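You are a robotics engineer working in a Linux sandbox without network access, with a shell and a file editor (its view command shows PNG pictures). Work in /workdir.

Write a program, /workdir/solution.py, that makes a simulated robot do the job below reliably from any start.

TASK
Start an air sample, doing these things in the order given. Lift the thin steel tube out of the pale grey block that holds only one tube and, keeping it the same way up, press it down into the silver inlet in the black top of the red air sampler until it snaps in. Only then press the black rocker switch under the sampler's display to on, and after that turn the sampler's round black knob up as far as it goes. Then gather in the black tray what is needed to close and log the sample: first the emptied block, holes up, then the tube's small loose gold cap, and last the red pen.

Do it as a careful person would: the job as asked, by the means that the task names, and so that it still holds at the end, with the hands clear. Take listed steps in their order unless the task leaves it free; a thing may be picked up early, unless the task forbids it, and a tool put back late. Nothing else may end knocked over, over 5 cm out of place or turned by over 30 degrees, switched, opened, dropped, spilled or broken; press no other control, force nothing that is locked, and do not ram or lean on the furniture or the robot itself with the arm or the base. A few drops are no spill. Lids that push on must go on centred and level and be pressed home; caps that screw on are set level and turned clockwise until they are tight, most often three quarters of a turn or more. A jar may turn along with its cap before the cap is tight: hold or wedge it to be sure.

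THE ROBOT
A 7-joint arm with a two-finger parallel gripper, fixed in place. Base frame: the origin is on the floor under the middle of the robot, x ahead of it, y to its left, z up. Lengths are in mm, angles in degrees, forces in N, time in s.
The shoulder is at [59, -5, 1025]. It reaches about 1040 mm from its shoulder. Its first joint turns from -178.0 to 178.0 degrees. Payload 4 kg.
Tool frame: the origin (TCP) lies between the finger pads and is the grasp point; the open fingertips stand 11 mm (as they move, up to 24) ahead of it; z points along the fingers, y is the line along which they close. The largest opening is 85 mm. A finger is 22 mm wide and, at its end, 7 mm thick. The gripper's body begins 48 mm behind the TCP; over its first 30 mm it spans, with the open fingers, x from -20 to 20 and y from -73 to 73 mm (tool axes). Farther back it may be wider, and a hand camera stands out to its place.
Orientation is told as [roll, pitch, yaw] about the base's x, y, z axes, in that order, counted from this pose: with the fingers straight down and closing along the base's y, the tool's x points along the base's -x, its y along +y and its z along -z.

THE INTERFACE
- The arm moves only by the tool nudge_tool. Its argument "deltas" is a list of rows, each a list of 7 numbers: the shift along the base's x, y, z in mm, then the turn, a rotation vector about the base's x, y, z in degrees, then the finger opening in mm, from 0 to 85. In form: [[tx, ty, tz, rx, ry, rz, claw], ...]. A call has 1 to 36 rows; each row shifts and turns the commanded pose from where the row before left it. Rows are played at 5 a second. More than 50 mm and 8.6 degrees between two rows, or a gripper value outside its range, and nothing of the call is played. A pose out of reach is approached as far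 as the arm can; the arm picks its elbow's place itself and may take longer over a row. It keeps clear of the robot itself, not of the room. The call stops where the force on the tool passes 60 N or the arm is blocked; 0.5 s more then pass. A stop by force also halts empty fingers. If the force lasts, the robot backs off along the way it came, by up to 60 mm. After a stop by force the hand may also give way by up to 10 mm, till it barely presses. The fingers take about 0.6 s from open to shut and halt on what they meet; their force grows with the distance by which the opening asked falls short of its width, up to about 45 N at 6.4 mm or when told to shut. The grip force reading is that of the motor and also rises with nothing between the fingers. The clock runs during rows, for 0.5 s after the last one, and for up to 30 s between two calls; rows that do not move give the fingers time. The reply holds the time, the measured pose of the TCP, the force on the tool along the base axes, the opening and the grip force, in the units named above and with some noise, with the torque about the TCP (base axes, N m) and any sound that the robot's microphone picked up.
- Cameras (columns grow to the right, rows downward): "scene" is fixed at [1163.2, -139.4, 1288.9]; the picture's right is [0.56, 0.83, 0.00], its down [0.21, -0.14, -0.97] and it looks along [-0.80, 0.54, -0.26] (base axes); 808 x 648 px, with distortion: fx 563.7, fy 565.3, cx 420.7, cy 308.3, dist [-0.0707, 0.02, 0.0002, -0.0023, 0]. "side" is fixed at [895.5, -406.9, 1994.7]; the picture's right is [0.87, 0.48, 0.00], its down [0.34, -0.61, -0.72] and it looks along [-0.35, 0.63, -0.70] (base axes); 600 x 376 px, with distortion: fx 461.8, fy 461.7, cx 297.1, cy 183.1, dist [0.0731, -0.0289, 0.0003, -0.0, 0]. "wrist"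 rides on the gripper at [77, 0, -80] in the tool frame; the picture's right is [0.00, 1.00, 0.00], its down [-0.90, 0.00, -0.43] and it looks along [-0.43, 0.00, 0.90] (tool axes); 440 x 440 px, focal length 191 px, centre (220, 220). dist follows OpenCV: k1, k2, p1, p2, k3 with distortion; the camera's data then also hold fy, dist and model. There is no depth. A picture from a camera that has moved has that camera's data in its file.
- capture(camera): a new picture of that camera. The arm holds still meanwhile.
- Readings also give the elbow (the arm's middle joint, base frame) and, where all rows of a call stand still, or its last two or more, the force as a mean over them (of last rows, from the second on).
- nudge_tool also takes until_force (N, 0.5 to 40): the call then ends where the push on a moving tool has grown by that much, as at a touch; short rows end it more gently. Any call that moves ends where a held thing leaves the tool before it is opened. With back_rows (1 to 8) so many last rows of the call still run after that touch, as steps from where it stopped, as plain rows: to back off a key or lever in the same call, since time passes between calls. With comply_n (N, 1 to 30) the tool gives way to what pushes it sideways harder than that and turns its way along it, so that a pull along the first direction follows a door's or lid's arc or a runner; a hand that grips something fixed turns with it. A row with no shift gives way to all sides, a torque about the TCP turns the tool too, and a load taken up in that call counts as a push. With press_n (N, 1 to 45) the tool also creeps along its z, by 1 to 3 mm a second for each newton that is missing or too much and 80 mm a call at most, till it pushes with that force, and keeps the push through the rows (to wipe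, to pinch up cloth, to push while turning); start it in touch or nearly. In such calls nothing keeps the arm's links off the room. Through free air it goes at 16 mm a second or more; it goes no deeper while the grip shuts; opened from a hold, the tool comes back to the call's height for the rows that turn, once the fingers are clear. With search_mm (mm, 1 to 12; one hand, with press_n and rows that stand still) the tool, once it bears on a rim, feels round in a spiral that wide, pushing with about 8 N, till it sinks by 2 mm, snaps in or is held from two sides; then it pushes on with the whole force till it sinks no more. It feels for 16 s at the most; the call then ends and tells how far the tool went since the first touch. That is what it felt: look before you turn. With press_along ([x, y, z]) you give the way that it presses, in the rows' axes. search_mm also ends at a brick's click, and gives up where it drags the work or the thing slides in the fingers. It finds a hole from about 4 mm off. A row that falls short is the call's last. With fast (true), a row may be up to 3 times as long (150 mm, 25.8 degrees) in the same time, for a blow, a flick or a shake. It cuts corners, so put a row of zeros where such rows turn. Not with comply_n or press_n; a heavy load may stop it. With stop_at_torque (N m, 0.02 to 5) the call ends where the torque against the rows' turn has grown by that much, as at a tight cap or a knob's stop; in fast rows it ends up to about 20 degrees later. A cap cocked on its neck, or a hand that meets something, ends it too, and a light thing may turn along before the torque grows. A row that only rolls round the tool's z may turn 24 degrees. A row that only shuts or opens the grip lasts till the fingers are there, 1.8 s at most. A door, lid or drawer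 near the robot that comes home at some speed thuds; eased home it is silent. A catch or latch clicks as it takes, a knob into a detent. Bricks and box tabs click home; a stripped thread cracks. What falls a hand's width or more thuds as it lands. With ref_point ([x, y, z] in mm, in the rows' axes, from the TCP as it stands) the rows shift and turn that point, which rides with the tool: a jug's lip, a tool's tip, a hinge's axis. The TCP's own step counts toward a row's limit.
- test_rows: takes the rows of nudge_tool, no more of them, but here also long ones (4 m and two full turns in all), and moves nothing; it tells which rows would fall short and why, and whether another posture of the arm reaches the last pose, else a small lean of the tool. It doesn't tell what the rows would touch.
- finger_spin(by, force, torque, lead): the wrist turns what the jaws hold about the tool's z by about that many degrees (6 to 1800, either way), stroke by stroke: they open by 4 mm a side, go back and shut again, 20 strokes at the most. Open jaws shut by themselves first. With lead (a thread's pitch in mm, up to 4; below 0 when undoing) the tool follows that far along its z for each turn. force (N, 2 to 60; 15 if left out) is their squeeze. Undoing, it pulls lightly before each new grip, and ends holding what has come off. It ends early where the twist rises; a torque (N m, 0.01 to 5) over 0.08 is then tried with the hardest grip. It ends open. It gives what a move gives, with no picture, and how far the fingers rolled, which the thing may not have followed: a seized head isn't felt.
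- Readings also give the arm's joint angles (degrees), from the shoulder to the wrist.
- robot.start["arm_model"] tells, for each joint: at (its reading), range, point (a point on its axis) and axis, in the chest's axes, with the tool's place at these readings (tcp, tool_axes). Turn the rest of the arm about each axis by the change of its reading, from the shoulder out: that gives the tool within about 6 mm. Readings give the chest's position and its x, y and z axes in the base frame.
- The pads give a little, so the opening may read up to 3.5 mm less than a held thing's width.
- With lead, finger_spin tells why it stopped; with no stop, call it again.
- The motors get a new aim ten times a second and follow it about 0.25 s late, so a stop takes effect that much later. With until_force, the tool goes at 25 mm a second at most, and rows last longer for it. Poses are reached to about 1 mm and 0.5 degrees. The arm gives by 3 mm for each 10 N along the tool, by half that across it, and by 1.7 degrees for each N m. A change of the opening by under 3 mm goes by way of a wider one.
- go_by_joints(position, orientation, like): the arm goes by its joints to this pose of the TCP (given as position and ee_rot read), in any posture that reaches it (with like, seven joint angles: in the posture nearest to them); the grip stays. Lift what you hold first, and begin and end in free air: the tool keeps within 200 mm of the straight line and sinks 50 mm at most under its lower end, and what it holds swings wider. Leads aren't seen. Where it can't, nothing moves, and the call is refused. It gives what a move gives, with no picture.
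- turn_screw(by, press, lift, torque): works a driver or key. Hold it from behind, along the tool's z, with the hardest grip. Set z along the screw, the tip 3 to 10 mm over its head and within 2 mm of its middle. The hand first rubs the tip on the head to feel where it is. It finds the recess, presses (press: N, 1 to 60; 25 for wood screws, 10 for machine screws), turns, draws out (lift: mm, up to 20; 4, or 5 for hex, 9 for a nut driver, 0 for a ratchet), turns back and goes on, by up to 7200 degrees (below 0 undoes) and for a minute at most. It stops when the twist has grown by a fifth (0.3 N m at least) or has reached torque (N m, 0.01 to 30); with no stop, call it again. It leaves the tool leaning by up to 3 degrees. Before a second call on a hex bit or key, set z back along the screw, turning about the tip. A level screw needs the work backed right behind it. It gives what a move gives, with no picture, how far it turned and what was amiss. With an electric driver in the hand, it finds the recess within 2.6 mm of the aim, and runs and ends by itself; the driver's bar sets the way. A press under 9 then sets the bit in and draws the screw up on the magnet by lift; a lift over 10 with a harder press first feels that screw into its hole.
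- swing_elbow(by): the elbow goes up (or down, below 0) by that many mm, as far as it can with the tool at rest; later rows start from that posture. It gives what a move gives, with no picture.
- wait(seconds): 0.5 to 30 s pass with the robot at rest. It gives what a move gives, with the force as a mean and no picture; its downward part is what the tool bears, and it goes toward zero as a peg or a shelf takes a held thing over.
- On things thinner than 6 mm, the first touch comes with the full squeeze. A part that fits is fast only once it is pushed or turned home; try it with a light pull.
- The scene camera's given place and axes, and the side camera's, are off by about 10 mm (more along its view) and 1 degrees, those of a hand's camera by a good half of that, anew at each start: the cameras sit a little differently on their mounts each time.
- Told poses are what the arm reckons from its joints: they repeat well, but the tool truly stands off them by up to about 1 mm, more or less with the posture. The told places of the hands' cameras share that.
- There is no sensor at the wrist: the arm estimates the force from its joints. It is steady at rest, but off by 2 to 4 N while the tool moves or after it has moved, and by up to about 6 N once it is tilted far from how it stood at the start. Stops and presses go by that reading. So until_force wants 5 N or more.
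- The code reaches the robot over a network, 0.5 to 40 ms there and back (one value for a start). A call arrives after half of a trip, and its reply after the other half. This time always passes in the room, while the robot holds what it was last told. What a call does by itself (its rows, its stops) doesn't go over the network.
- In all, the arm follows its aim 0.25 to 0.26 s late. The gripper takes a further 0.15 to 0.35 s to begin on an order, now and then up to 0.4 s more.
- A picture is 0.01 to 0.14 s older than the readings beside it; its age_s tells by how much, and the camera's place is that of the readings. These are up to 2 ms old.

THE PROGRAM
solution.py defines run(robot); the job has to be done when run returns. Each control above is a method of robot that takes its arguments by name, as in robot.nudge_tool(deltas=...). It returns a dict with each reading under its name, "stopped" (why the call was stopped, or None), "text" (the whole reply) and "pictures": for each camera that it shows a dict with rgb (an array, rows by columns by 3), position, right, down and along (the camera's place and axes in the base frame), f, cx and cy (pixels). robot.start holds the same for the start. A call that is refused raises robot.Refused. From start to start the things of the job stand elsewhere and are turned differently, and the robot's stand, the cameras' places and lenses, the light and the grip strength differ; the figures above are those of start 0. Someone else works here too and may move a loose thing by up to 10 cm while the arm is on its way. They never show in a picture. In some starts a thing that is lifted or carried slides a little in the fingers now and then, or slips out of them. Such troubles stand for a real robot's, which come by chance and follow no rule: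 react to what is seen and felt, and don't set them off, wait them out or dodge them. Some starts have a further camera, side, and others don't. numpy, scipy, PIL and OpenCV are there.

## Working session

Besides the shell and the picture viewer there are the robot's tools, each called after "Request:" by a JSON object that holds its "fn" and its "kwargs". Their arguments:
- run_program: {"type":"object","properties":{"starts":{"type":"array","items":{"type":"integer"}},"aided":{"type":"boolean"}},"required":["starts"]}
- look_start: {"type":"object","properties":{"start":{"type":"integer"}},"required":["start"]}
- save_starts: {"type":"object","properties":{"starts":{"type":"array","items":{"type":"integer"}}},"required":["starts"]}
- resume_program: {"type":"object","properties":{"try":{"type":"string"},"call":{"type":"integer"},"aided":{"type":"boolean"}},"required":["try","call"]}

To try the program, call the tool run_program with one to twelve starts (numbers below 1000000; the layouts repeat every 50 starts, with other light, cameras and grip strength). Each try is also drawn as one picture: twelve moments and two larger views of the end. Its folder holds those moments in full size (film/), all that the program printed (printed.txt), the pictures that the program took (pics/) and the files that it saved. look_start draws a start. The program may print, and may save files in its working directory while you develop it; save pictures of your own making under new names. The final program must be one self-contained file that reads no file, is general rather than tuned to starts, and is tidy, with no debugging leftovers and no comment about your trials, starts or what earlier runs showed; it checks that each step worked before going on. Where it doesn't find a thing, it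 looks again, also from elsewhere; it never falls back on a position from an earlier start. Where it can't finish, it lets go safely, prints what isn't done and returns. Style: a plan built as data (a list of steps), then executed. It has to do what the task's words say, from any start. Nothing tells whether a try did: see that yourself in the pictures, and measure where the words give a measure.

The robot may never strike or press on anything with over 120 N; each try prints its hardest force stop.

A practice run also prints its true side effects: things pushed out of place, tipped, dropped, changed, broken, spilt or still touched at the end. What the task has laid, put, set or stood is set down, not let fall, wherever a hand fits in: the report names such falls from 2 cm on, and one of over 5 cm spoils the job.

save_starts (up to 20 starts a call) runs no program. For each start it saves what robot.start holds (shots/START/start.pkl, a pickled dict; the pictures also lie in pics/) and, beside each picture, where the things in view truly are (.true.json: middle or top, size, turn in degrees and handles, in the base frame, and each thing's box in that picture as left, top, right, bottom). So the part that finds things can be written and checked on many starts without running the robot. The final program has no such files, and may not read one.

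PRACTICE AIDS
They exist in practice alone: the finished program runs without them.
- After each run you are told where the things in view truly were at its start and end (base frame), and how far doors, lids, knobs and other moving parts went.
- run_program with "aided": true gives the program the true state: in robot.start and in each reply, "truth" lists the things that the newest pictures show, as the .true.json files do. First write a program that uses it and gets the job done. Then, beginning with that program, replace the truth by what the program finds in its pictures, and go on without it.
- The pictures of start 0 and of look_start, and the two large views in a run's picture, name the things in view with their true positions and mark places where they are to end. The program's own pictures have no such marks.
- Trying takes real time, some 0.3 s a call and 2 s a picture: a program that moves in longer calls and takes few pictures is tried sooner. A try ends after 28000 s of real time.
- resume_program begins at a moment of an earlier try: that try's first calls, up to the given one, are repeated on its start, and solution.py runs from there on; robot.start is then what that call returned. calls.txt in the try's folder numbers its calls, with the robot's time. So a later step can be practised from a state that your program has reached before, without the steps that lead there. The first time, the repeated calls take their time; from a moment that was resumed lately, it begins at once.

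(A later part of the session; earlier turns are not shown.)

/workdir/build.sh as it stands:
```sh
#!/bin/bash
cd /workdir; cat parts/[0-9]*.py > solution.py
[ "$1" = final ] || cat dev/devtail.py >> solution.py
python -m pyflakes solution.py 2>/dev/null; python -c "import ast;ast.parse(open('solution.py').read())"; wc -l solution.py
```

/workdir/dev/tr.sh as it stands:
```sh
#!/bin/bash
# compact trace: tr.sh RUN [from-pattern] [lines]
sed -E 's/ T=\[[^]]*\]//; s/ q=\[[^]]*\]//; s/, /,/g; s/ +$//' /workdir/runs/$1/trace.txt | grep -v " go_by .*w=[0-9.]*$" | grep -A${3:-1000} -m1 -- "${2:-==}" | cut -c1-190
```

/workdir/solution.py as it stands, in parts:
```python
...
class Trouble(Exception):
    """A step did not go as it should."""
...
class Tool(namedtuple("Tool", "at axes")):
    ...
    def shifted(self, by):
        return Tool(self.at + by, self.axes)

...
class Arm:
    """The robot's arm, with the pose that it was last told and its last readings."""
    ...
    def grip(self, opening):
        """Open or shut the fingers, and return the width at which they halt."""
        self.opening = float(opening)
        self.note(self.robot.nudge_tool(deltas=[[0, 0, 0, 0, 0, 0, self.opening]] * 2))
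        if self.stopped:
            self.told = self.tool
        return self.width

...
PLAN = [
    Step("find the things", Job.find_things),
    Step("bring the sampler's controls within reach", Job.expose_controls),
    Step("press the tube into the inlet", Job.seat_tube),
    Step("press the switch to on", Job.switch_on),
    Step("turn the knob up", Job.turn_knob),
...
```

Request:
{"fn": "run_program", "kwargs": {"starts": [203,138,205,206,207,208,209,210,211,212,213,214]}}

```text
start 203: the program ran to its end; ended at 651 s after 335 calls; force stops 0; side effects: none; picture: runs/045_start203/film.png
truly, at the start (base frame, mm): air sampler middle [407.0, 582.0, 1025.0], turned 155.0 degrees; sampler switch middle [491.0, 644.0, 1026.0], turned to -11.0 degrees (shut -11.0, open 11.0); flow knob middle [411.0, 684.0, 1026.0], turned to -0.0 degrees (shut 0.0, open 180.0); tube block middle [28.0, 695.0, 867.0], turned 118.0 degrees; black tray top [460.0, 226.0, 854.0], turned 140.0 degrees; tube cap middle [226.0, 481.0, 858.0], turned -45.0 degrees; pen middle [300.0, 450.0, 857.0], turned -42.0 degrees; black tray middle [460.0, 226.0, 877.0], turned 140.0 degrees
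truly, at the end (base frame, mm): air sampler middle [398.0, 581.0, 1025.0], turned 155.0 degrees; sampler switch middle [481.0, 643.0, 1027.0], turned to 11.0 degrees (shut -11.0, open 11.0); flow knob middle [400.0, 683.0, 1026.0], turned to 179.9 degrees (shut 0.0, open 180.0); tube block middle [439.0, 202.0, 871.0], turned 140.0 degrees; black tray top [460.0, 226.0, 854.0], turned 140.0 degrees; tube cap middle [391.0, 285.0, 862.0], turned -144.0 degrees; pen middle [484.0, 255.0, 861.0], turned -40.0 degrees
truly, parts that move: sampler switch turns from -11 (shut) to 11 (open) degrees: -11 at the start, -11 to 11 on the way, 11 at the end; flow knob turns from 0 (shut) to 180 (open) degrees: -0 at the start, -0 to 180 on the way, 179.9 at the end; lab balance tare button slides from 0 (shut) to 2 (open) mm: -0 at the start, -0 to -0 on the way, -0 at the end; lab balance side door slides from 0 (shut) to 108 (open) mm: 0 at the start, 0 to 0 on the way, 0 at the end; right toolbox latch turns from 0 (shut) to 100 (open) degrees: -0 at the start, -0 to -0 on the way, -0 at the end
put the pen in the tray: the pen is not where it was
The job is done.

start 138: the program ran to its end; ended at 441 s after 224 calls; force stops 0; side effects: none; picture: runs/045_start138/film.png
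truly, at the start (base frame, mm): air sampler middle [727.0, 164.0, 1025.0], turned 63.0 degrees; sampler switch middle [786.0, 78.0, 1026.0], turned to -11.0 degrees (shut -11.0, open 11.0); flow knob middle [829.0, 157.0, 1026.0], turned to -0.0 degrees (shut 0.0, open 180.0); tube block middle [465.0, 547.0, 867.0], turned 15.0 degrees; black tray top [448.0, -192.0, 854.0], turned -69.0 degrees; tube cap middle [450.0, 180.0, 858.0], turned -90.0 degrees; pen middle [409.0, 91.0, 857.0], turned 114.0 degrees; black tray middle [448.0, -192.0, 877.0], turned -69.0 degrees; petri dish middle [640.0, -140.0, 859.0], turned -90.0 degrees; ink pad middle [820.0, -80.0, 860.0], turned -90.0 degrees
truly, at the end (base frame, mm): air sampler middle [725.0, 167.0, 1025.0], turned 63.0 degrees; sampler switch middle [784.0, 81.0, 1027.0], turned to 11.0 degrees (shut -11.0, open 11.0); flow knob middle [827.0, 160.0, 1026.0], turned to 180.0 degrees (shut 0.0, open 180.0); tube block middle [418.0, -200.0, 871.0], turned -68.0 degrees; black tray top [448.0, -192.0, 854.0], turned -69.0 degrees; tube cap middle [480.0, -274.0, 862.0], turned -68.0 degrees; pen middle [484.0, -178.0, 861.0], turned 112.0 degrees; sorbent tube middle [739.0, 160.0, 1246.0], turned 54.0 degrees
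truly, parts that move: sampler switch turns from -11 (shut) to 11 (open) degrees: -11 at the start, -11 to 11 on the way, 11 at the end; flow knob turns from 0 (shut) to 180 (open) degrees: -0 at the start, -0 to 180 on the way, 180 at the end; record drawer slides from 0 (shut) to 360 (open) mm: 0 at the start, 0 to 0 on the way, 0 at the end; lab balance tare button slides from 0 (shut) to 2 (open) mm: -0 at the start, -0 to -0 on the way, -0 at the end; lab balance side door slides from 0 (shut) to 108 (open) mm: 0 at the start, 0 to 0 on the way, 0 at the end
The job is done.

start 205: the program ran to its end; ended at 555 s after 284 calls; force stops 0; side effects: none; picture: runs/045_start205/film.png
truly, at the start (base frame, mm): air sampler middle [423.0, 631.0, 1025.0], turned -169.0 degrees; sampler switch middle [454.0, 730.0, 1026.0], turned to -11.0 degrees (shut -11.0, open 11.0); flow knob middle [366.0, 716.0, 1026.0], turned to -0.0 degrees (shut 0.0, open 180.0); tube block middle [8.0, 583.0, 867.0], turned -146.0 degrees; black tray top [455.0, 124.0, 854.0], turned -55.0 degrees; tube cap middle [191.0, 445.0, 858.0], turned -45.0 degrees; pen middle [257.0, 288.0, 857.0], turned -69.0 degrees; black tray middle [455.0, 124.0, 877.0], turned -55.0 degrees; petri dish middle [552.0, 354.0, 859.0], turned -45.0 degrees; beaker of silica gel middle [863.0, 99.0, 899.0], turned -45.0 degrees; lab balance tare button middle [807.0, 270.0, 913.0], slid to -0.0 (shut 0.0, open 2.0)
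truly, at the end (base frame, mm): air sampler middle [422.0, 633.0, 1025.0], turned -166.0 degrees; sampler switch middle [449.0, 734.0, 1027.0], turned to 11.0 degrees (shut -11.0, open 11.0); flow knob middle [361.0, 715.0, 1026.0], turned to 179.9 degrees (shut 0.0, open 180.0); tube block middle [429.0, 102.0, 871.0], turned 126.0 degrees; black tray top [455.0, 124.0, 854.0], turned -55.0 degrees; tube cap middle [403.0, 196.0, 862.0], turned -6.0 degrees; pen middle [483.0, 146.0, 860.0], turned -55.0 degrees; black tray middle [455.0, 124.0, 877.0], turned -55.0 degrees
truly, parts that move: sampler switch turns from -11 (shut) to 11 (open) degrees: -11 at the start, -11 to 11 on the way, 11 at the end; flow knob turns from 0 (shut) to 180 (open) degrees: -0 at the start, -0 to 180 on the way, 179.9 at the end; lab balance tare button slides from 0 (shut) to 2 (open) mm: -0 at the start, -0 to -0 on the way, -0 at the end; lab balance side door slides from 0 (shut) to 108 (open) mm: 0 at the start, 0 to 0 on the way, 0 at the end
put the pen in the tray: the pen is not where it was
The job is done.

start 206: the program ran to its end; ended at 363 s after 200 calls; force stops 0; side effects: none; picture: runs/045_start206/film.png
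truly, at the start (base frame, mm): air sampler middle [473.0, 591.0, 1025.0], turned 49.0 degrees; sampler switch middle [510.0, 494.0, 1026.0], turned to -11.0 degrees (shut -11.0, open 11.0); flow knob middle [571.0, 560.0, 1026.0], turned to -0.0 degrees (shut 0.0, open 180.0); tube block middle [149.0, 646.0, 867.0], turned 99.0 degrees; black tray top [499.0, 156.0, 854.0], turned 45.0 degrees; tube cap middle [226.0, 481.0, 858.0], turned -45.0 degrees; pen middle [342.0, 443.0, 857.0], turned -38.0 degrees; black tray middle [499.0, 156.0, 877.0], turned 45.0 degrees
truly, at the end (base frame, mm): air sampler middle [474.0, 591.0, 1025.0], turned 49.0 degrees; sampler switch middle [510.0, 494.0, 1027.0], turned to 11.0 degrees (shut -11.0, open 11.0); flow knob middle [571.0, 560.0, 1026.0], turned to 180.0 degrees (shut 0.0, open 180.0); tube block middle [539.0, 198.0, 871.0], turned 134.0 degrees; black tray top [499.0, 156.0, 854.0], turned 45.0 degrees; tube cap middle [432.0, 94.0, 862.0], turned -77.0 degrees; pen middle [483.0, 141.0, 860.0], turned -48.0 degrees
truly, parts that move: sampler switch turns from -11 (shut) to 11 (open) degrees: -11 at the start, -11 to 11 on the way, 11 at the end; flow knob turns from 0 (shut) to 180 (open) degrees: -0 at the start, -0 to 180 on the way, 180 at the end; lab balance tare button slides from 0 (shut) to 2 (open) mm: -0 at the start, -0 to -0 on the way, -0 at the end; lab balance side door slides from 0 (shut) to 108 (open) mm: 0 at the start, 0 to 0 on the way, 0 at the end
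turn the knob up: the way is no longer open
put the pen in the tray: the pen is not where it was
The job is done.

start 207: the program ran to its end; ended at 326 s after 180 calls; force stops 0; side effects: none; picture: runs/045_start207/film.png
truly, at the start (base frame, mm): air sampler middle [512.0, 617.0, 1025.0], turned -81.0 degrees; sampler switch middle [414.0, 652.0, 1026.0], turned to -11.0 degrees (shut -11.0, open 11.0); flow knob middle [426.0, 563.0, 1026.0], turned to -0.0 degrees (shut 0.0, open 180.0); tube block middle [232.0, 602.0, 867.0], turned -58.0 degrees; black tray top [607.0, 79.0, 854.0], turned 146.0 degrees; tube cap middle [262.0, 445.0, 858.0], turned -45.0 degrees; pen middle [350.0, 412.0, 857.0], turned -177.0 degrees; black tray middle [607.0, 79.0, 877.0], turned 146.0 degrees
truly, at the end (base frame, mm): air sampler middle [512.0, 617.0, 1025.0], turned -81.0 degrees; sampler switch middle [414.0, 652.0, 1027.0], turned to 11.0 degrees (shut -11.0, open 11.0); flow knob middle [426.0, 563.0, 1026.0], turned to 180.0 degrees (shut 0.0, open 180.0); tube block middle [588.0, 53.0, 871.0], turned -34.0 degrees; black tray top [607.0, 79.0, 854.0], turned 146.0 degrees; tube cap middle [530.0, 130.0, 862.0], turned -112.0 degrees; pen middle [628.0, 112.0, 861.0], turned 146.0 degrees
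truly, parts that move: sampler switch turns from -11 (shut) to 11 (open) degrees: -11 at the start, -11 to 11 on the way, 11 at the end; flow knob turns from 0 (shut) to 180 (open) degrees: -0 at the start, -0 to 180 on the way, 180 at the end; record drawer slides from 0 (shut) to 360 (open) mm: 0 at the start, 0 to 0 on the way, 0 at the end; safety drawer slides from 0 (shut) to 360 (open) mm: 0 at the start, 0 to 0 on the way, 0 at the end; lab balance tare button slides from 0 (shut) to 2 (open) mm: -0 at the start, -0 to -0 on the way, -0 at the end; cloth drawer slides from 0 (shut) to 360 (open) mm: 0 at the start, 0 to 0 on the way, 0 at the end; lab balance side door slides from 0 (shut) to 108 (open) mm: 0 at the start, 0 to 0 on the way, 0 at the end
put the block in the tray: stopped in row 9: the held thing left the tool; the commanded pose is now the measured one
The job is done.

start 208: the program ran to its end; ended at 344 s after 185 calls; force stops 0; side effects: none; picture: runs/045_start208/film.png
truly, at the start (base frame, mm): air sampler middle [383.0, 676.0, 1025.0], turned 27.0 degrees; sampler switch middle [380.0, 571.0, 1026.0], turned to -11.0 degrees (shut -11.0, open 11.0); flow knob middle [462.0, 610.0, 1026.0], turned to -0.0 degrees (shut 0.0, open 180.0); tube block middle [59.0, 800.0, 867.0], turned 97.0 degrees; black tray top [490.0, 269.0, 854.0], turned 158.0 degrees; tube cap middle [226.0, 552.0, 858.0], turned -45.0 degrees; pen middle [228.0, 482.0, 857.0], turned -45.0 degrees; black tray middle [490.0, 269.0, 877.0], turned 158.0 degrees
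truly, at the end (base frame, mm): air sampler middle [384.0, 675.0, 1025.0], turned 27.0 degrees; sampler switch middle [381.0, 571.0, 1027.0], turned to 11.0 degrees (shut -11.0, open 11.0); flow knob middle [462.0, 609.0, 1026.0], turned to 180.0 degrees (shut 0.0, open 180.0); tube block middle [478.0, 240.0, 871.0], turned -22.0 degrees; black tray top [490.0, 269.0, 854.0], turned 158.0 degrees; tube cap middle [407.0, 304.0, 862.0], turned -5.0 degrees; pen middle [505.0, 303.0, 861.0], turned -22.0 degrees
truly, parts that move: sampler switch turns from -11 (shut) to 11 (open) degrees: -11 at the start, -11 to 11 on the way, 11 at the end; flow knob turns from 0 (shut) to 180 (open) degrees: -0 at the start, -0 to 180 on the way, 180 at the end; lab balance tare button slides from 0 (shut) to 2 (open) mm: -0 at the start, -0 to -0 on the way, -0 at the end
put the cap in the tray: the way is no longer open
The job is done.

start 209: the program ran to its end; ended at 323 s after 182 calls; force stops 0; side effects: none; picture: runs/045_start209/film.png
truly, at the start (base frame, mm): air sampler middle [355.0, 573.0, 1025.0], turned -81.0 degrees; sampler switch middle [257.0, 609.0, 1026.0], turned to -11.0 degrees (shut -11.0, open 11.0); flow knob middle [268.0, 519.0, 1026.0], turned to -0.0 degrees (shut 0.0, open 180.0); tube block middle [99.0, 682.0, 867.0], turned -76.0 degrees; black tray top [455.0, 173.0, 854.0], turned -26.0 degrees; tube cap middle [191.0, 445.0, 858.0], turned -45.0 degrees; pen middle [200.0, 342.0, 857.0], turned -110.0 degrees; black tray middle [455.0, 173.0, 877.0], turned -26.0 degrees
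truly, at the end (base frame, mm): air sampler middle [355.0, 573.0, 1025.0], turned -81.0 degrees; sampler switch middle [257.0, 609.0, 1027.0], turned to 11.0 degrees (shut -11.0, open 11.0); flow knob middle [268.0, 519.0, 1026.0], turned to 180.0 degrees (shut 0.0, open 180.0); tube block middle [440.0, 144.0, 871.0], turned -26.0 degrees; black tray top [455.0, 173.0, 854.0], turned -26.0 degrees; tube cap middle [534.0, 134.0, 862.0], turned -61.0 degrees; pen middle [472.0, 209.0, 861.0], turned 153.0 degrees
truly, parts that move: sampler switch turns from -11 (shut) to 11 (open) degrees: -11 at the start, -11 to 11 on the way, 11 at the end; flow knob turns from 0 (shut) to 180 (open) degrees: -0 at the start, -0 to 180 on the way, 180 at the end; sample drawer slides from 0 (shut) to 360 (open) mm: 0 at the start, 0 to 0 on the way, 0 at the end; record drawer slides from 0 (shut) to 360 (open) mm: 0 at the start, 0 to 0 on the way, 0 at the end; safety drawer slides from 0 (shut) to 360 (open) mm: 0 at the start, 0 to 0 on the way, 0 at the end; lab balance tare button slides from 0 (shut) to 2 (open) mm: -0 at the start, -0 to -0 on the way, -0 at the end; lab balance side door slides from 0 (shut) to 108 (open) mm: 0 at the start, 0 to 0 on the way, 0 at the end
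put the block in the tray: the hand met something
put the cap in the tray: the way is no longer open
put the cap in the tray: the way is no longer open
The job is done.

start 210: the program ran to its end; ended at 633 s after 332 calls; force stops 0; side effects: none; picture: runs/045_start210/film.png
truly, at the start (base frame, mm): air sampler middle [336.0, 626.0, 1025.0], turned 110.0 degrees; sampler switch middle [438.0, 610.0, 1026.0], turned to -11.0 degrees (shut -11.0, open 11.0); flow knob middle [411.0, 696.0, 1026.0], turned to -0.0 degrees (shut 0.0, open 180.0); tube block middle [69.0, 769.0, 867.0], turned 15.0 degrees; black tray top [475.0, 202.0, 854.0], turned -144.0 degrees; tube cap middle [226.0, 481.0, 858.0], turned -45.0 degrees; pen middle [410.0, 376.0, 857.0], turned -162.0 degrees; black tray middle [475.0, 202.0, 877.0], turned -144.0 degrees
truly, at the end (base frame, mm): air sampler middle [341.0, 623.0, 1025.0], turned 109.0 degrees; sampler switch middle [443.0, 606.0, 1027.0], turned to 11.0 degrees (shut -11.0, open 11.0); flow knob middle [416.0, 692.0, 1026.0], turned to 180.0 degrees (shut 0.0, open 180.0); tube block middle [431.0, 171.0, 871.0], turned -55.0 degrees; black tray top [475.0, 202.0, 854.0], turned -144.0 degrees; tube cap middle [549.0, 253.0, 862.0], turned -65.0 degrees; pen middle [489.0, 210.0, 861.0], turned 126.0 degrees
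truly, parts that move: sampler switch turns from -11 (shut) to 11 (open) degrees: -11 at the start, -11 to 11 on the way, 11 at the end; flow knob turns from 0 (shut) to 180 (open) degrees: -0 at the start, -0 to 180 on the way, 180 at the end; lab balance tare button slides from 0 (shut) to 2 (open) mm: -0 at the start, -0 to -0 on the way, -0 at the end; lab balance side door slides from 0 (shut) to 108 (open) mm: 0 at the start, 0 to 0 on the way, 0 at the end
put the cap in the tray: the way is no longer open
put the cap in the tray: the way is no longer open
The job is done.

start 211: the program ran to its end; ended at 327 s after 184 calls; force stops 0; side effects: none; picture: runs/045_start211/film.png
truly, at the start (base frame, mm): air sampler middle [463.0, 768.0, 1025.0], turned -18.0 degrees; sampler switch middle [387.0, 697.0, 1026.0], turned to -11.0 degrees (shut -11.0, open 11.0); flow knob middle [472.0, 666.0, 1026.0], turned to -0.0 degrees (shut 0.0, open 180.0); tube block middle [169.0, 672.0, 867.0], turned -105.0 degrees; black tray top [477.0, 243.0, 854.0], turned -56.0 degrees; tube cap middle [262.0, 516.0, 858.0], turned -45.0 degrees; pen middle [339.0, 373.0, 857.0], turned -132.0 degrees; black tray middle [477.0, 243.0, 877.0], turned -56.0 degrees
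truly, at the end (base frame, mm): air sampler middle [463.0, 768.0, 1025.0], turned -18.0 degrees; sampler switch middle [387.0, 697.0, 1027.0], turned to 11.0 degrees (shut -11.0, open 11.0); flow knob middle [472.0, 666.0, 1026.0], turned to 179.9 degrees (shut 0.0, open 180.0); tube block middle [447.0, 224.0, 871.0], turned -56.0 degrees; black tray top [477.0, 242.0, 854.0], turned -56.0 degrees; tube cap middle [526.0, 165.0, 862.0], turned -70.0 degrees; pen middle [506.0, 263.0, 861.0], turned -57.0 degrees
truly, parts that move: sampler switch turns from -11 (shut) to 11 (open) degrees: -11 at the start, -11 to 11 on the way, 11 at the end; flow knob turns from 0 (shut) to 180 (open) degrees: -0 at the start, -0 to 180 on the way, 179.9 at the end; record drawer slides from 0 (shut) to 360 (open) mm: 0 at the start, 0 to 0 on the way, 0 at the end; sample drawer slides from 0 (shut) to 360 (open) mm: 0 at the start, 0 to 0 on the way, 0 at the end; lab balance tare button slides from 0 (shut) to 2 (open) mm: -0 at the start, -0 to -0 on the way, -0 at the end; lab balance side door slides from 0 (shut) to 108 (open) mm: 0 at the start, 0 to 0 on the way, 0 at the end; safety drawer slides from 0 (shut) to 360 (open) mm: 0 at the start, 0 to 0 on the way, 0 at the end
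put the block in the tray: the hand met something
The job is done.

start 212: the program ran to its end; ended at 270 s after 154 calls; force stops 0; side effects: none; picture: runs/045_start212/film.png
truly, at the start (base frame, mm): air sampler middle [478.0, 572.0, 1025.0], turned 19.0 degrees; sampler switch middle [460.0, 470.0, 1026.0], turned to -11.0 degrees (shut -11.0, open 11.0); flow knob middle [546.0, 496.0, 1026.0], turned to -0.0 degrees (shut 0.0, open 180.0); tube block middle [99.0, 607.0, 867.0], turned -104.0 degrees; black tray top [571.0, 141.0, 854.0], turned -58.0 degrees; tube cap middle [262.0, 445.0, 858.0], turned -45.0 degrees; pen middle [339.0, 334.0, 857.0], turned -172.0 degrees; black tray middle [571.0, 141.0, 877.0], turned -58.0 degrees
truly, at the end (base frame, mm): air sampler middle [478.0, 572.0, 1025.0], turned 19.0 degrees; sampler switch middle [460.0, 470.0, 1027.0], turned to 11.0 degrees (shut -11.0, open 11.0); flow knob middle [546.0, 496.0, 1026.0], turned to 180.0 degrees (shut 0.0, open 180.0); tube block middle [543.0, 124.0, 871.0], turned -58.0 degrees; black tray top [571.0, 141.0, 854.0], turned -58.0 degrees; tube cap middle [522.0, 217.0, 862.0], turned -33.0 degrees; pen middle [606.0, 163.0, 861.0], turned 122.0 degrees
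truly, parts that move: sampler switch turns from -11 (shut) to 11 (open) degrees: -11 at the start, -11 to 11 on the way, 11 at the end; flow knob turns from 0 (shut) to 180 (open) degrees: -0 at the start, -0 to 180 on the way, 180 at the end; lab balance tare button slides from 0 (shut) to 2 (open) mm: -0 at the start, -0 to -0 on the way, -0 at the end; lab balance side door slides from 0 (shut) to 108 (open) mm: 0 at the start, 0 to 0 on the way, 0 at the end
The job is done.

start 213: the program ran to its end; ended at 418 s after 258 calls; force stops 0; side effects: none; picture: runs/045_start213/film.png
truly, at the start (base frame, mm): air sampler middle [465.0, 541.0, 1025.0], turned -155.0 degrees; sampler switch middle [471.0, 644.0, 1026.0], turned to -11.0 degrees (shut -11.0, open 11.0); flow knob middle [388.0, 608.0, 1026.0], turned to -0.0 degrees (shut 0.0, open 180.0); tube block middle [110.0, 764.0, 867.0], turned -24.0 degrees; black tray top [646.0, 204.0, 854.0], turned 52.0 degrees; tube cap middle [262.0, 516.0, 858.0], turned -45.0 degrees; pen middle [306.0, 388.0, 857.0], turned 25.0 degrees; black tray middle [646.0, 204.0, 877.0], turned 52.0 degrees
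truly, at the end (base frame, mm): air sampler middle [465.0, 541.0, 1025.0], turned -155.0 degrees; sampler switch middle [471.0, 645.0, 1027.0], turned to 11.0 degrees (shut -11.0, open 11.0); flow knob middle [388.0, 609.0, 1026.0], turned to 180.0 degrees (shut 0.0, open 180.0); tube block middle [615.0, 162.0, 871.0], turned -38.0 degrees; black tray top [647.0, 205.0, 854.0], turned 52.0 degrees; tube cap middle [702.0, 274.0, 862.0], turned -69.0 degrees; pen middle [649.0, 212.0, 860.0], turned -38.0 degrees
truly, parts that move: sampler switch turns from -11 (shut) to 11 (open) degrees: -11 at the start, -11 to 11 on the way, 11 at the end; flow knob turns from 0 (shut) to 180 (open) degrees: -0 at the start, -0 to 180 on the way, 180 at the end; record drawer slides from 0 (shut) to 360 (open) mm: 0 at the start, 0 to 0 on the way, 0 at the end; sample drawer slides from 0 (shut) to 360 (open) mm: 0 at the start, 0 to 0 on the way, 0 at the end; safety drawer slides from 0 (shut) to 360 (open) mm: 0 at the start, 0 to 0 on the way, 0 at the end; lab balance tare button slides from 0 (shut) to 2 (open) mm: -0 at the start, -0 to -0 on the way, -0 at the end; cloth drawer slides from 0 (shut) to 360 (open) mm: 0 at the start, 0 to 0 on the way, 0 at the end; lab balance side door slides from 0 (shut) to 108 (open) mm: 0 at the start, 0 to 0 on the way, 0 at the end
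put the block in the tray: the block is not where it was
put the cap in the tray: stopped in row 21: the held thing left the tool; the commanded pose is now the measured one
put the cap in the tray: the fingers halted at 0 mm, not at 11
put the cap in the tray: the way is no longer open
put the cap in the tray: the fingers halted at 0 mm, not at 11
letting go: stopped in row 3: the held thing left the tool; the commanded pose is now the measured one
put the cap in the tray: the way is no longer open
The job is done.

start 214: the program ran to its end; ended at 495 s after 268 calls; force stops 0; side effects: none; picture: runs/045_start214/film.png
truly, at the start (base frame, mm): air sampler middle [394.0, 484.0, 1025.0], turned 124.0 degrees; sampler switch middle [498.0, 494.0, 1026.0], turned to -11.0 degrees (shut -11.0, open 11.0); flow knob middle [449.0, 570.0, 1026.0], turned to -0.0 degrees (shut 0.0, open 180.0); tube block middle [85.0, 663.0, 867.0], turned 17.0 degrees; black tray top [542.0, 99.0, 854.0], turned 147.0 degrees; tube cap middle [191.0, 445.0, 858.0], turned -45.0 degrees; pen middle [234.0, 329.0, 857.0], turned 108.0 degrees; black tray middle [542.0, 99.0, 877.0], turned 147.0 degrees
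truly, at the end (base frame, mm): air sampler middle [377.0, 478.0, 1025.0], turned 123.0 degrees; sampler switch middle [481.0, 487.0, 1027.0], turned to 11.0 degrees (shut -11.0, open 11.0); flow knob middle [433.0, 564.0, 1026.0], turned to 180.0 degrees (shut 0.0, open 180.0); tube block middle [524.0, 74.0, 871.0], turned 148.0 degrees; black tray top [539.0, 101.0, 854.0], turned 148.0 degrees; pen middle [565.0, 133.0, 861.0], turned 147.0 degrees
truly, parts that move: sampler switch turns from -11 (shut) to 11 (open) degrees: -11 at the start, -11 to 11 on the way, 11 at the end; flow knob turns from 0 (shut) to 180 (open) degrees: -0 at the start, -0 to 180 on the way, 180 at the end; safety drawer slides from 0 (shut) to 360 (open) mm: 0 at the start, 0 to 0 on the way, 0 at the end; lab balance tare button slides from 0 (shut) to 2 (open) mm: -0 at the start, -0 to -0 on the way, -0 at the end; lab balance side door slides from 0 (shut) to 108 (open) mm: 0 at the start, 0 to 0 on the way, 0 at the end
The job is done.
```

```bash
cd /workdir; dev/tr.sh 045_start209 "== put the block" 16 | cut -c1-150; echo; dev/tr.sh 045_start211 "== put the block" 16 | cut -c1-150; echo; dev/tr.sh 045_start213 "== put the cap" 75 | cut -c1-150
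```

```text
== put the block in the tray
106 nudge 16 t=195.4 p=[109.5,642.8,984.5] F=[1.3,-0.7,-0.6] w=47.6
107 nudge 2 t=196.7 p=[109.9,642.7,985.1] F=[1.3,0.3,-0.7] w=62.1
-- gather_way ('block',Grip(side=180,tilt=18,lean=0,skew=0,spot=0,opening=62),(0,32,0),0,70,44)
109 picture 15
110 nudge 21 t=202.8 p=[102.2,674.1,894.9] F=[-0.2,-1.8,0.3] w=62.1  stopped in row 21: the force on the tool changed by as much as was asked; the com
>>> put the block in the tray: the hand met something
111 nudge 6 t=204.5 p=[106.2,653.2,961.9] F=[0.9,-1.1,-2.3] w=61.6
113 nudge 4 t=206.0 p=[148.6,558.3,1040.8] F=[1.0,-0.4,-3.3] w=61.6
115 picture 16
119 picture 17
121 nudge 9 t=218.5 p=[176.9,631.0,987.5] F=[-0.6,-1.7,-0.4] w=61.6
122 nudge 2 t=219.4 p=[176.8,631.2,987.3] F=[-0.2,-1.2,-1.2] w=61.6
-- gather_way ('block',Grip(side=180,tilt=0,lean=0,skew=0,spot=0,opening=62),(0,32,0),180,140,44)
124 picture 18
125 nudge 22 t=225.5 p=[176.7,630.8,881.4] F=[-0.2,-0.7,-0.5] w=61.6
127 picture 19

== put the block in the tray
107 nudge 2 t=196.9 p=[158.2,635.8,984.1] F=[1.2,0.3,1.2] w=61.6
-- gather_way ('block',Grip(side=180,tilt=18,lean=0,skew=0,spot=0,opening=62),(0,32,0),180,0,44)
109 picture 15
110 nudge 22 t=202.8 p=[166.6,661.9,901.7] F=[0.5,-1.4,4.5] w=62.0  stopped in row 21: the force on the tool changed by as much as was asked; the comm
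>>> put the block in the tray: the hand met something
111 nudge 6 t=204.6 p=[159.8,640.1,968.2] F=[0.3,-0.2,0.5] w=61.6
113 nudge 6 t=206.4 p=[203.9,544.4,1039.0] F=[0.1,-2.0,3.9] w=61.6
115 picture 16
118 go_by_joints REFUSED it found no way there; nothing moved
124 go_by_joints REFUSED it found no way there; nothing moved
133 picture 17
135 nudge 5 t=240.3 p=[223.6,658.3,984.4] F=[1.1,1.0,0.4] w=61.6
136 nudge 2 t=241.2 p=[222.8,658.4,984.0] F=[1.1,0.7,1.4] w=61.6
-- gather_way ('block',Grip(side=180,tilt=18,lean=0,skew=0,spot=0,opening=62),(0,32,0),180,0,44)
138 picture 18
139 nudge 22 t=247.3 p=[232.1,689.3,884.9] F=[-1.5,-1.7,2.3] w=61.6

== put the cap in the tray
160 nudge 2 t=274.0 p=[227.8,497.6,980.4] F=[-0.8,-1.4,1.7] w=36.3
-- gather_way ('cap',Grip(side=0,tilt=18,lean=0,skew=0,spot=0,opening=36),(90,0,30),300,70,44)
162 picture 23
163 nudge 22 t=280.0 p=[256.3,512.9,881.7] F=[0.3,-3.0,2.3] w=36.3
164 nudge 2 t=281.3 p=[256.3,512.9,881.7] F=[-0.9,-2.9,1.2] w=13.2
165 nudge 3 t=282.4 p=[256.3,512.8,909.9] F=[1.1,-1.5,2.1] w=13.2
166 nudge 21 t=287.4 p=[688.3,273.9,955.5] F=[0.5,-0.8,1.8] w=0.0  stopped in row 21: the held thing left the tool; the commanded pose is now the meas
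>>> put the cap in the tray: stopped in row 21: the held thing left the tool; the commanded pose is now the measured one
167 nudge 2 t=288.3 p=[687.8,274.6,955.7] F=[-0.9,-0.5,0.7] w=0.0
168 nudge 2 t=289.6 p=[687.8,274.6,955.7] F=[-0.4,-0.2,1.0] w=13.9
169 nudge 6 t=291.3 p=[667.7,267.4,1022.0] F=[2.2,-2.8,-0.1] w=13.9
171 nudge 5 t=293.0 p=[599.9,176.4,1040.5] F=[0.5,-2.1,2.1] w=13.9
173 picture 24
178 picture 25
180 nudge 7 t=304.9 p=[692.2,227.0,984.6] F=[1.1,-0.2,1.8] w=13.9
181 nudge 2 t=306.2 p=[692.4,226.9,985.1] F=[-0.5,0.2,2.3] w=36.0
-- gather_way ('cap',Grip(side=240,tilt=18,lean=0,skew=0,spot=0,opening=36),(90,0,30),0,0,44)
183 picture 26
184 nudge 22 t=312.2 p=[717.0,203.5,886.0] F=[1.4,-1.2,1.8] w=36.0
185 nudge 2 t=313.5 p=[717.8,203.6,891.2] F=[-2.2,-0.9,8.3] w=0.0
>>> put the cap in the tray: the fingers halted at 0 mm,not at 11
186 nudge 6 t=315.2 p=[695.8,210.8,952.6] F=[-1.5,-2.9,0.9] w=0.0
188 nudge 10 t=317.7 p=[623.9,113.5,1046.1] F=[0.5,-2.1,1.7] w=0.0
190 picture 27
195 picture 28
197 nudge 4 t=329.3 p=[691.0,216.3,985.7] F=[0.4,-0.6,0.7] w=0.0
198 nudge 2 t=330.9 p=[691.0,216.3,985.7] F=[-1.8,-2.0,1.5] w=36.0
-- gather_way ('cap',Grip(side=0,tilt=18,lean=0,skew=0,spot=0,opening=36),(90,0,30),300,0,44)
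200 picture 29
>>> put the cap in the tray: the way is no longer open
202 nudge 4 t=334.4 p=[682.3,201.2,984.8] F=[-0.4,-0.1,0.0] w=36.0
203 nudge 2 t=335.4 p=[682.3,201.2,984.5] F=[0.5,-0.7,0.5] w=36.0
-- gather_way ('cap',Grip(side=0,tilt=18,lean=0,skew=0,spot=-7,opening=36),(90,0,30),300,0,44)
205 picture 30
206 nudge 22 t=341.3 p=[715.4,208.2,885.3] F=[0.5,-0.8,3.0] w=36.0
207 nudge 2 t=342.8 p=[716.6,210.3,890.3] F=[1.6,0.0,5.9] w=0.0
>>> put the cap in the tray: the fingers halted at 0 mm,not at 11
208 nudge 6 t=343.9 p=[711.8,209.1,901.0] F=[0.3,-0.3,2.2] w=0.0  stopped in row 3: the held thing left the tool; the commanded pose is now the measur
>>> letting go: stopped in row 3: the held thing left the tool; the commanded pose is now the measured one
209 nudge 6 t=345.6 p=[691.0,218.0,966.4] F=[-0.2,-1.5,0.7] w=0.0
211 nudge 10 t=348.3 p=[628.8,114.7,1043.5] F=[-1.6,-1.1,1.3] w=0.0
213 picture 31
218 picture 32
220 nudge 4 t=358.9 p=[694.6,218.4,985.0] F=[-0.2,-0.9,1.9] w=0.0
221 nudge 2 t=360.5 p=[694.4,218.0,984.5] F=[-0.9,0.2,2.9] w=36.0
-- gather_way ('cap',Grip(side=0,tilt=18,lean=0,skew=0,spot=0,opening=36),(90,0,30),300,0,44)
223 picture 33
>>> put the cap in the tray: the way is no longer open
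225 nudge 3 t=363.0 p=[684.7,206.5,983.9] F=[-1.8,-1.3,1.2] w=36.0
226 nudge 2 t=363.9 p=[684.8,206.5,984.8] F=[-1.3,0.5,1.8] w=36.0
-- gather_way ('cap',Grip(side=0,tilt=18,lean=0,skew=0,spot=-7,opening=36),(90,0,30),300,0,44)
228 picture 34
229 nudge 21 t=369.7 p=[716.5,204.3,883.6] F=[1.6,-2.2,2.4] w=36.0
230 nudge 2 t=371.2 p=[716.5,204.5,885.5] F=[0.1,-1.6,5.2] w=11.6
231 nudge 8 t=373.3 p=[716.0,204.1,956.2] F=[-0.2,-1.0,0.9] w=11.6
232 nudge 5 t=374.8 p=[687.6,269.2,953.5] F=[-0.9,-2.7,2.0] w=11.6
233 nudge 10 t=377.3 p=[687.7,269.2,907.2] F=[-0.6,-0.6,1.0] w=11.6
234 nudge 18 t=380.2 p=[687.3,269.2,885.4] F=[-1.4,-1.6,3.2] w=11.6  stopped in row 12: the force on the tool changed by as much as was asked; the com
235 nudge 2 t=381.5 p=[687.3,269.2,885.4] F=[-1.4,-1.0,2.4] w=25.1
236 nudge 8 t=383.6 p=[657.4,256.9,990.1] F=[1.4,-2.3,3.5] w=25.1
238 picture 35
   sampler=[457.3,554.1,853.4,205.1,0.0,0.0] tray=[645.4,204.2,852.0,52.0,0.0,0.0] pen=[286.8,380.9,852.0,23.5,0.0,0.0] block=[613.7,162.1,856.0,141.9
== put the pen in the tray
242 nudge 2 t=391.5 p=[299.6,386.8,983.5] F=[0.4,-2.4,0.3] w=32.3
-- gather_way ('pen',Grip(side=0,tilt=0,lean=0,skew=0,spot=14,opening=32),(15,0,90),180,0,44)
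244 picture 36
245 nudge 22 t=397.5 p=[297.4,386.5,877.4] F=[-0.1,-1.3,1.3] w=32.3
247 picture 37
248 nudge 2 t=399.9 p=[297.5,386.6,877.9] F=[0.8,1.0,1.8] w=9.9
249 nudge 3 t=400.9 p=[297.0,386.2,906.3] F=[1.8,-0.9,0.8] w=9.9
250 nudge 16 t=404.7 p=[647.9,220.5,950.9] F=[1.6,-0.7,1.5] w=9.9
251 nudge 10 t=407.2 p=[648.1,221.6,905.0] F=[1.4,0.0,2.0] w=9.9
252 nudge 18 t=410.3 p=[647.9,221.1,881.4] F=[0.3,-0.4,1.4] w=9.9  stopped in row 13: the force on the tool changed by as much as was asked; the comma
253 nudge 2 t=411.6 p=[647.9,220.8,881.4] F=[-2.4,-0.2,1.7] w=24.4
254 nudge 8 t=413.9 p=[648.8,220.3,992.6] F=[0.0,-1.6,0.5] w=24.4
```

```bash
cd /workdir && cat > dev/x10.py <<'EOF'


# the walk of the sampler is cut short on purpose, once before and twice after the tube is seated
_move, _cuts = Arm.move, {False: [4], True: [2, 5]}
def _cut(arm, *poses, **k):
    left = _cuts["snap" in arm.sounds]
    if k.get("angle") == 2.5 and left and len(poses) > left[0]:
        _move(arm, *poses[:left.pop(0)], **k)
        arm.grip(9); _move(arm, arm.told.shifted(Z * 7), step=3)
        raise Trouble("cut on purpose")
    return _move(arm, *poses, **k)
Arm.move = _cut
del PLAN[7:10]
EOF
./build.sh; cat dev/x10.py >> solution.py; grep -n "Step(" solution.py | head -20
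```

```text
1765 solution.py
1688:    Step("find the things", Job.find_things),
1689:    Step("bring the sampler's controls within reach", Job.expose_controls),
1690:    Step("press the tube into the inlet", Job.seat_tube),
1691:    Step("press the switch to on", Job.switch_on),
1692:    Step("turn the knob up", Job.turn_knob),
1693:    Step("turn the sampler back as it stood", Job.restore_sampler),
1694:    Step("make sure that the tube is still seated", Job.keep_tube_seated),
1695:    Step("put the block in the tray", Job.gather, ["block"]),
1696:    Step("put the cap in the tray", Job.gather, ["cap"]),
1697:    Step("put the pen in the tray", Job.gather, ["pen"]),
1698:    Step("make sure that the tube has stayed seated", Job.keep_tube_seated),
1699:    Step("take the hand clear", Job.withdraw),
```

Request:
{"fn": "run_program", "kwargs": {"starts": [3,38,14], "aided": true}}

```text
start 3: the program ran to its end; ended at 820 s after 417 calls; force stops 0; side effects: none; picture: runs/046_start3/film.png
truly, at the start (base frame, mm): air sampler middle [407.0, 582.0, 1025.0], turned 155.0 degrees; sampler switch middle [491.0, 644.0, 1026.0], turned to -11.0 degrees (shut -11.0, open 11.0); flow knob middle [411.0, 684.0, 1026.0], turned to -0.0 degrees (shut 0.0, open 180.0); tube block middle [28.0, 695.0, 867.0], turned 118.0 degrees; black tray top [460.0, 226.0, 854.0], turned 140.0 degrees; tube cap middle [226.0, 481.0, 858.0], turned -45.0 degrees; pen middle [300.0, 450.0, 857.0], turned -42.0 degrees; black tray middle [460.0, 226.0, 877.0], turned 140.0 degrees
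truly, at the end (base frame, mm): air sampler middle [412.0, 580.0, 1025.0], turned 156.0 degrees; sampler switch middle [495.0, 643.0, 1027.0], turned to 11.0 degrees (shut -11.0, open 11.0); flow knob middle [414.0, 682.0, 1026.0], turned to 180.0 degrees (shut 0.0, open 180.0); tube block middle [28.0, 695.0, 867.0], turned 118.0 degrees; black tray top [460.0, 226.0, 854.0], turned 140.0 degrees; tube cap middle [226.0, 481.0, 858.0], turned -45.0 degrees; pen middle [300.0, 450.0, 857.0], turned -42.0 degrees
truly, parts that move: sampler switch turns from -11 (shut) to 11 (open) degrees: -11 at the start, -11 to 11 on the way, 11 at the end; flow knob turns from 0 (shut) to 180 (open) degrees: -0 at the start, -0 to 180 on the way, 180 at the end; lab balance tare button slides from 0 (shut) to 2 (open) mm: -0 at the start, -0 to -0 on the way, -0 at the end
bring the sampler's controls within reach: cut on purpose
turn the sampler back as it stood: cut on purpose
turn the sampler back as it stood: cut on purpose
The job is done.

start 38: the program ran to its end; ended at 641 s after 312 calls; force stops 0; side effects: none; picture: runs/046_start38/film.png
truly, at the start (base frame, mm): air sampler middle [727.0, 164.0, 1025.0], turned 63.0 degrees; sampler switch middle [786.0, 78.0, 1026.0], turned to -11.0 degrees (shut -11.0, open 11.0); flow knob middle [829.0, 157.0, 1026.0], turned to -0.0 degrees (shut 0.0, open 180.0); tube block middle [465.0, 547.0, 867.0], turned 15.0 degrees; black tray top [448.0, -192.0, 854.0], turned -69.0 degrees; tube cap middle [450.0, 180.0, 858.0], turned -90.0 degrees; pen middle [409.0, 91.0, 857.0], turned 114.0 degrees; black tray middle [448.0, -192.0, 877.0], turned -69.0 degrees; petri dish middle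 [640.0, -140.0, 859.0], turned -90.0 degrees; ink pad middle [820.0, -80.0, 860.0], turned -90.0 degrees
truly, at the end (base frame, mm): air sampler middle [717.0, 170.0, 1025.0], turned 63.0 degrees; sampler switch middle [776.0, 84.0, 1027.0], turned to 11.0 degrees (shut -11.0, open 11.0); flow knob middle [819.0, 163.0, 1026.0], turned to 180.0 degrees (shut 0.0, open 180.0); tube block middle [465.0, 547.0, 867.0], turned 15.0 degrees; black tray top [448.0, -192.0, 854.0], turned -69.0 degrees; tube cap middle [450.0, 180.0, 858.0], turned -90.0 degrees; pen middle [409.0, 91.0, 857.0], turned 114.0 degrees; sorbent tube middle [731.0, 163.0, 1246.0], turned 52.0 degrees
truly, parts that move: sampler switch turns from -11 (shut) to 11 (open) degrees: -11 at the start, -11 to 11 on the way, 11 at the end; flow knob turns from 0 (shut) to 180 (open) degrees: -0 at the start, -0 to 180 on the way, 180 at the end; record drawer slides from 0 (shut) to 360 (open) mm: 0 at the start, 0 to 0 on the way, 0 at the end; lab balance side door slides from 0 (shut) to 108 (open) mm: 0 at the start, 0 to 0 on the way, 0 at the end; lab balance tare button slides from 0 (shut) to 2 (open) mm: -0 at the start, -0 to -0 on the way, -0 at the end
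bring the sampler's controls within reach: cut on purpose
turn the sampler back as it stood: cut on purpose
turn the sampler back as it stood: cut on purpose
The job is done.

start 14: the program ran to its end; ended at 810 s after 524 calls; force stops 0; side effects: air sampler was pushed out of place; picture: runs/046_start14/film.png
truly, at the start (base frame, mm): air sampler middle [394.0, 484.0, 1025.0], turned 124.0 degrees; sampler switch middle [498.0, 494.0, 1026.0], turned to -11.0 degrees (shut -11.0, open 11.0); flow knob middle [449.0, 570.0, 1026.0], turned to -0.0 degrees (shut 0.0, open 180.0); tube block middle [85.0, 663.0, 867.0], turned 17.0 degrees; black tray top [542.0, 99.0, 854.0], turned 147.0 degrees; tube cap middle [191.0, 445.0, 858.0], turned -45.0 degrees; pen middle [234.0, 329.0, 857.0], turned 108.0 degrees; black tray middle [542.0, 99.0, 877.0], turned 147.0 degrees
truly, at the end (base frame, mm): air sampler middle [395.0, 491.0, 1025.0], turned 75.0 degrees; sampler switch middle [470.0, 419.0, 1027.0], turned to 11.0 degrees (shut -11.0, open 11.0); flow knob middle [497.0, 505.0, 1026.0], turned to 180.0 degrees (shut 0.0, open 180.0); tube block middle [85.0, 663.0, 867.0], turned 17.0 degrees; black tray top [542.0, 99.0, 854.0], turned 147.0 degrees; tube cap middle [191.0, 445.0, 858.0], turned -45.0 degrees; pen middle [234.0, 329.0, 857.0], turned 108.0 degrees; sorbent tube middle [410.0, 487.0, 1246.0], turned -28.0 degrees
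truly, parts that move: sampler switch turns from -11 (shut) to 11 (open) degrees: -11 at the start, -11 to 11 on the way, 11 at the end; flow knob turns from 0 (shut) to 180 (open) degrees: -0 at the start, -0 to 180 on the way, 180 at the end; lab balance tare button slides from 0 (shut) to 2 (open) mm: -0 at the start, -0 to -0 on the way, -0 at the end; lab balance side door slides from 0 (shut) to 108 (open) mm: 0 at the start, 0 to 0 on the way, 0 at the end
bring the sampler's controls within reach: cut on purpose
turn the sampler back as it stood: cut on purpose
turn the sampler back as it stood: cut on purpose
turn the sampler back as it stood: the fingers halted at 9 mm, not at 16
turn the sampler back as it stood: the fingers halted at 8 mm, not at 16
turn the sampler back as it stood: the fingers halted at 9 mm, not at 16
turn the sampler back as it stood: the fingers halted at 10 mm, not at 16
turn the sampler back as it stood: the fingers halted at 9 mm, not at 16
turn the sampler back as it stood: the fingers halted at 8 mm, not at 16
turn the sampler back as it stood: the fingers halted at 9 mm, not at 16
turn the sampler back as it stood: the fingers halted at 10 mm, not at 16
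turn the sampler back as it stood: the fingers halted at 9 mm, not at 16
turn the sampler back as it stood: the fingers halted at 8 mm, not at 16
Not done: turn the sampler back as it stood; make sure that the tube is still seated; make sure that the tube has stayed seated; take the hand clear
```

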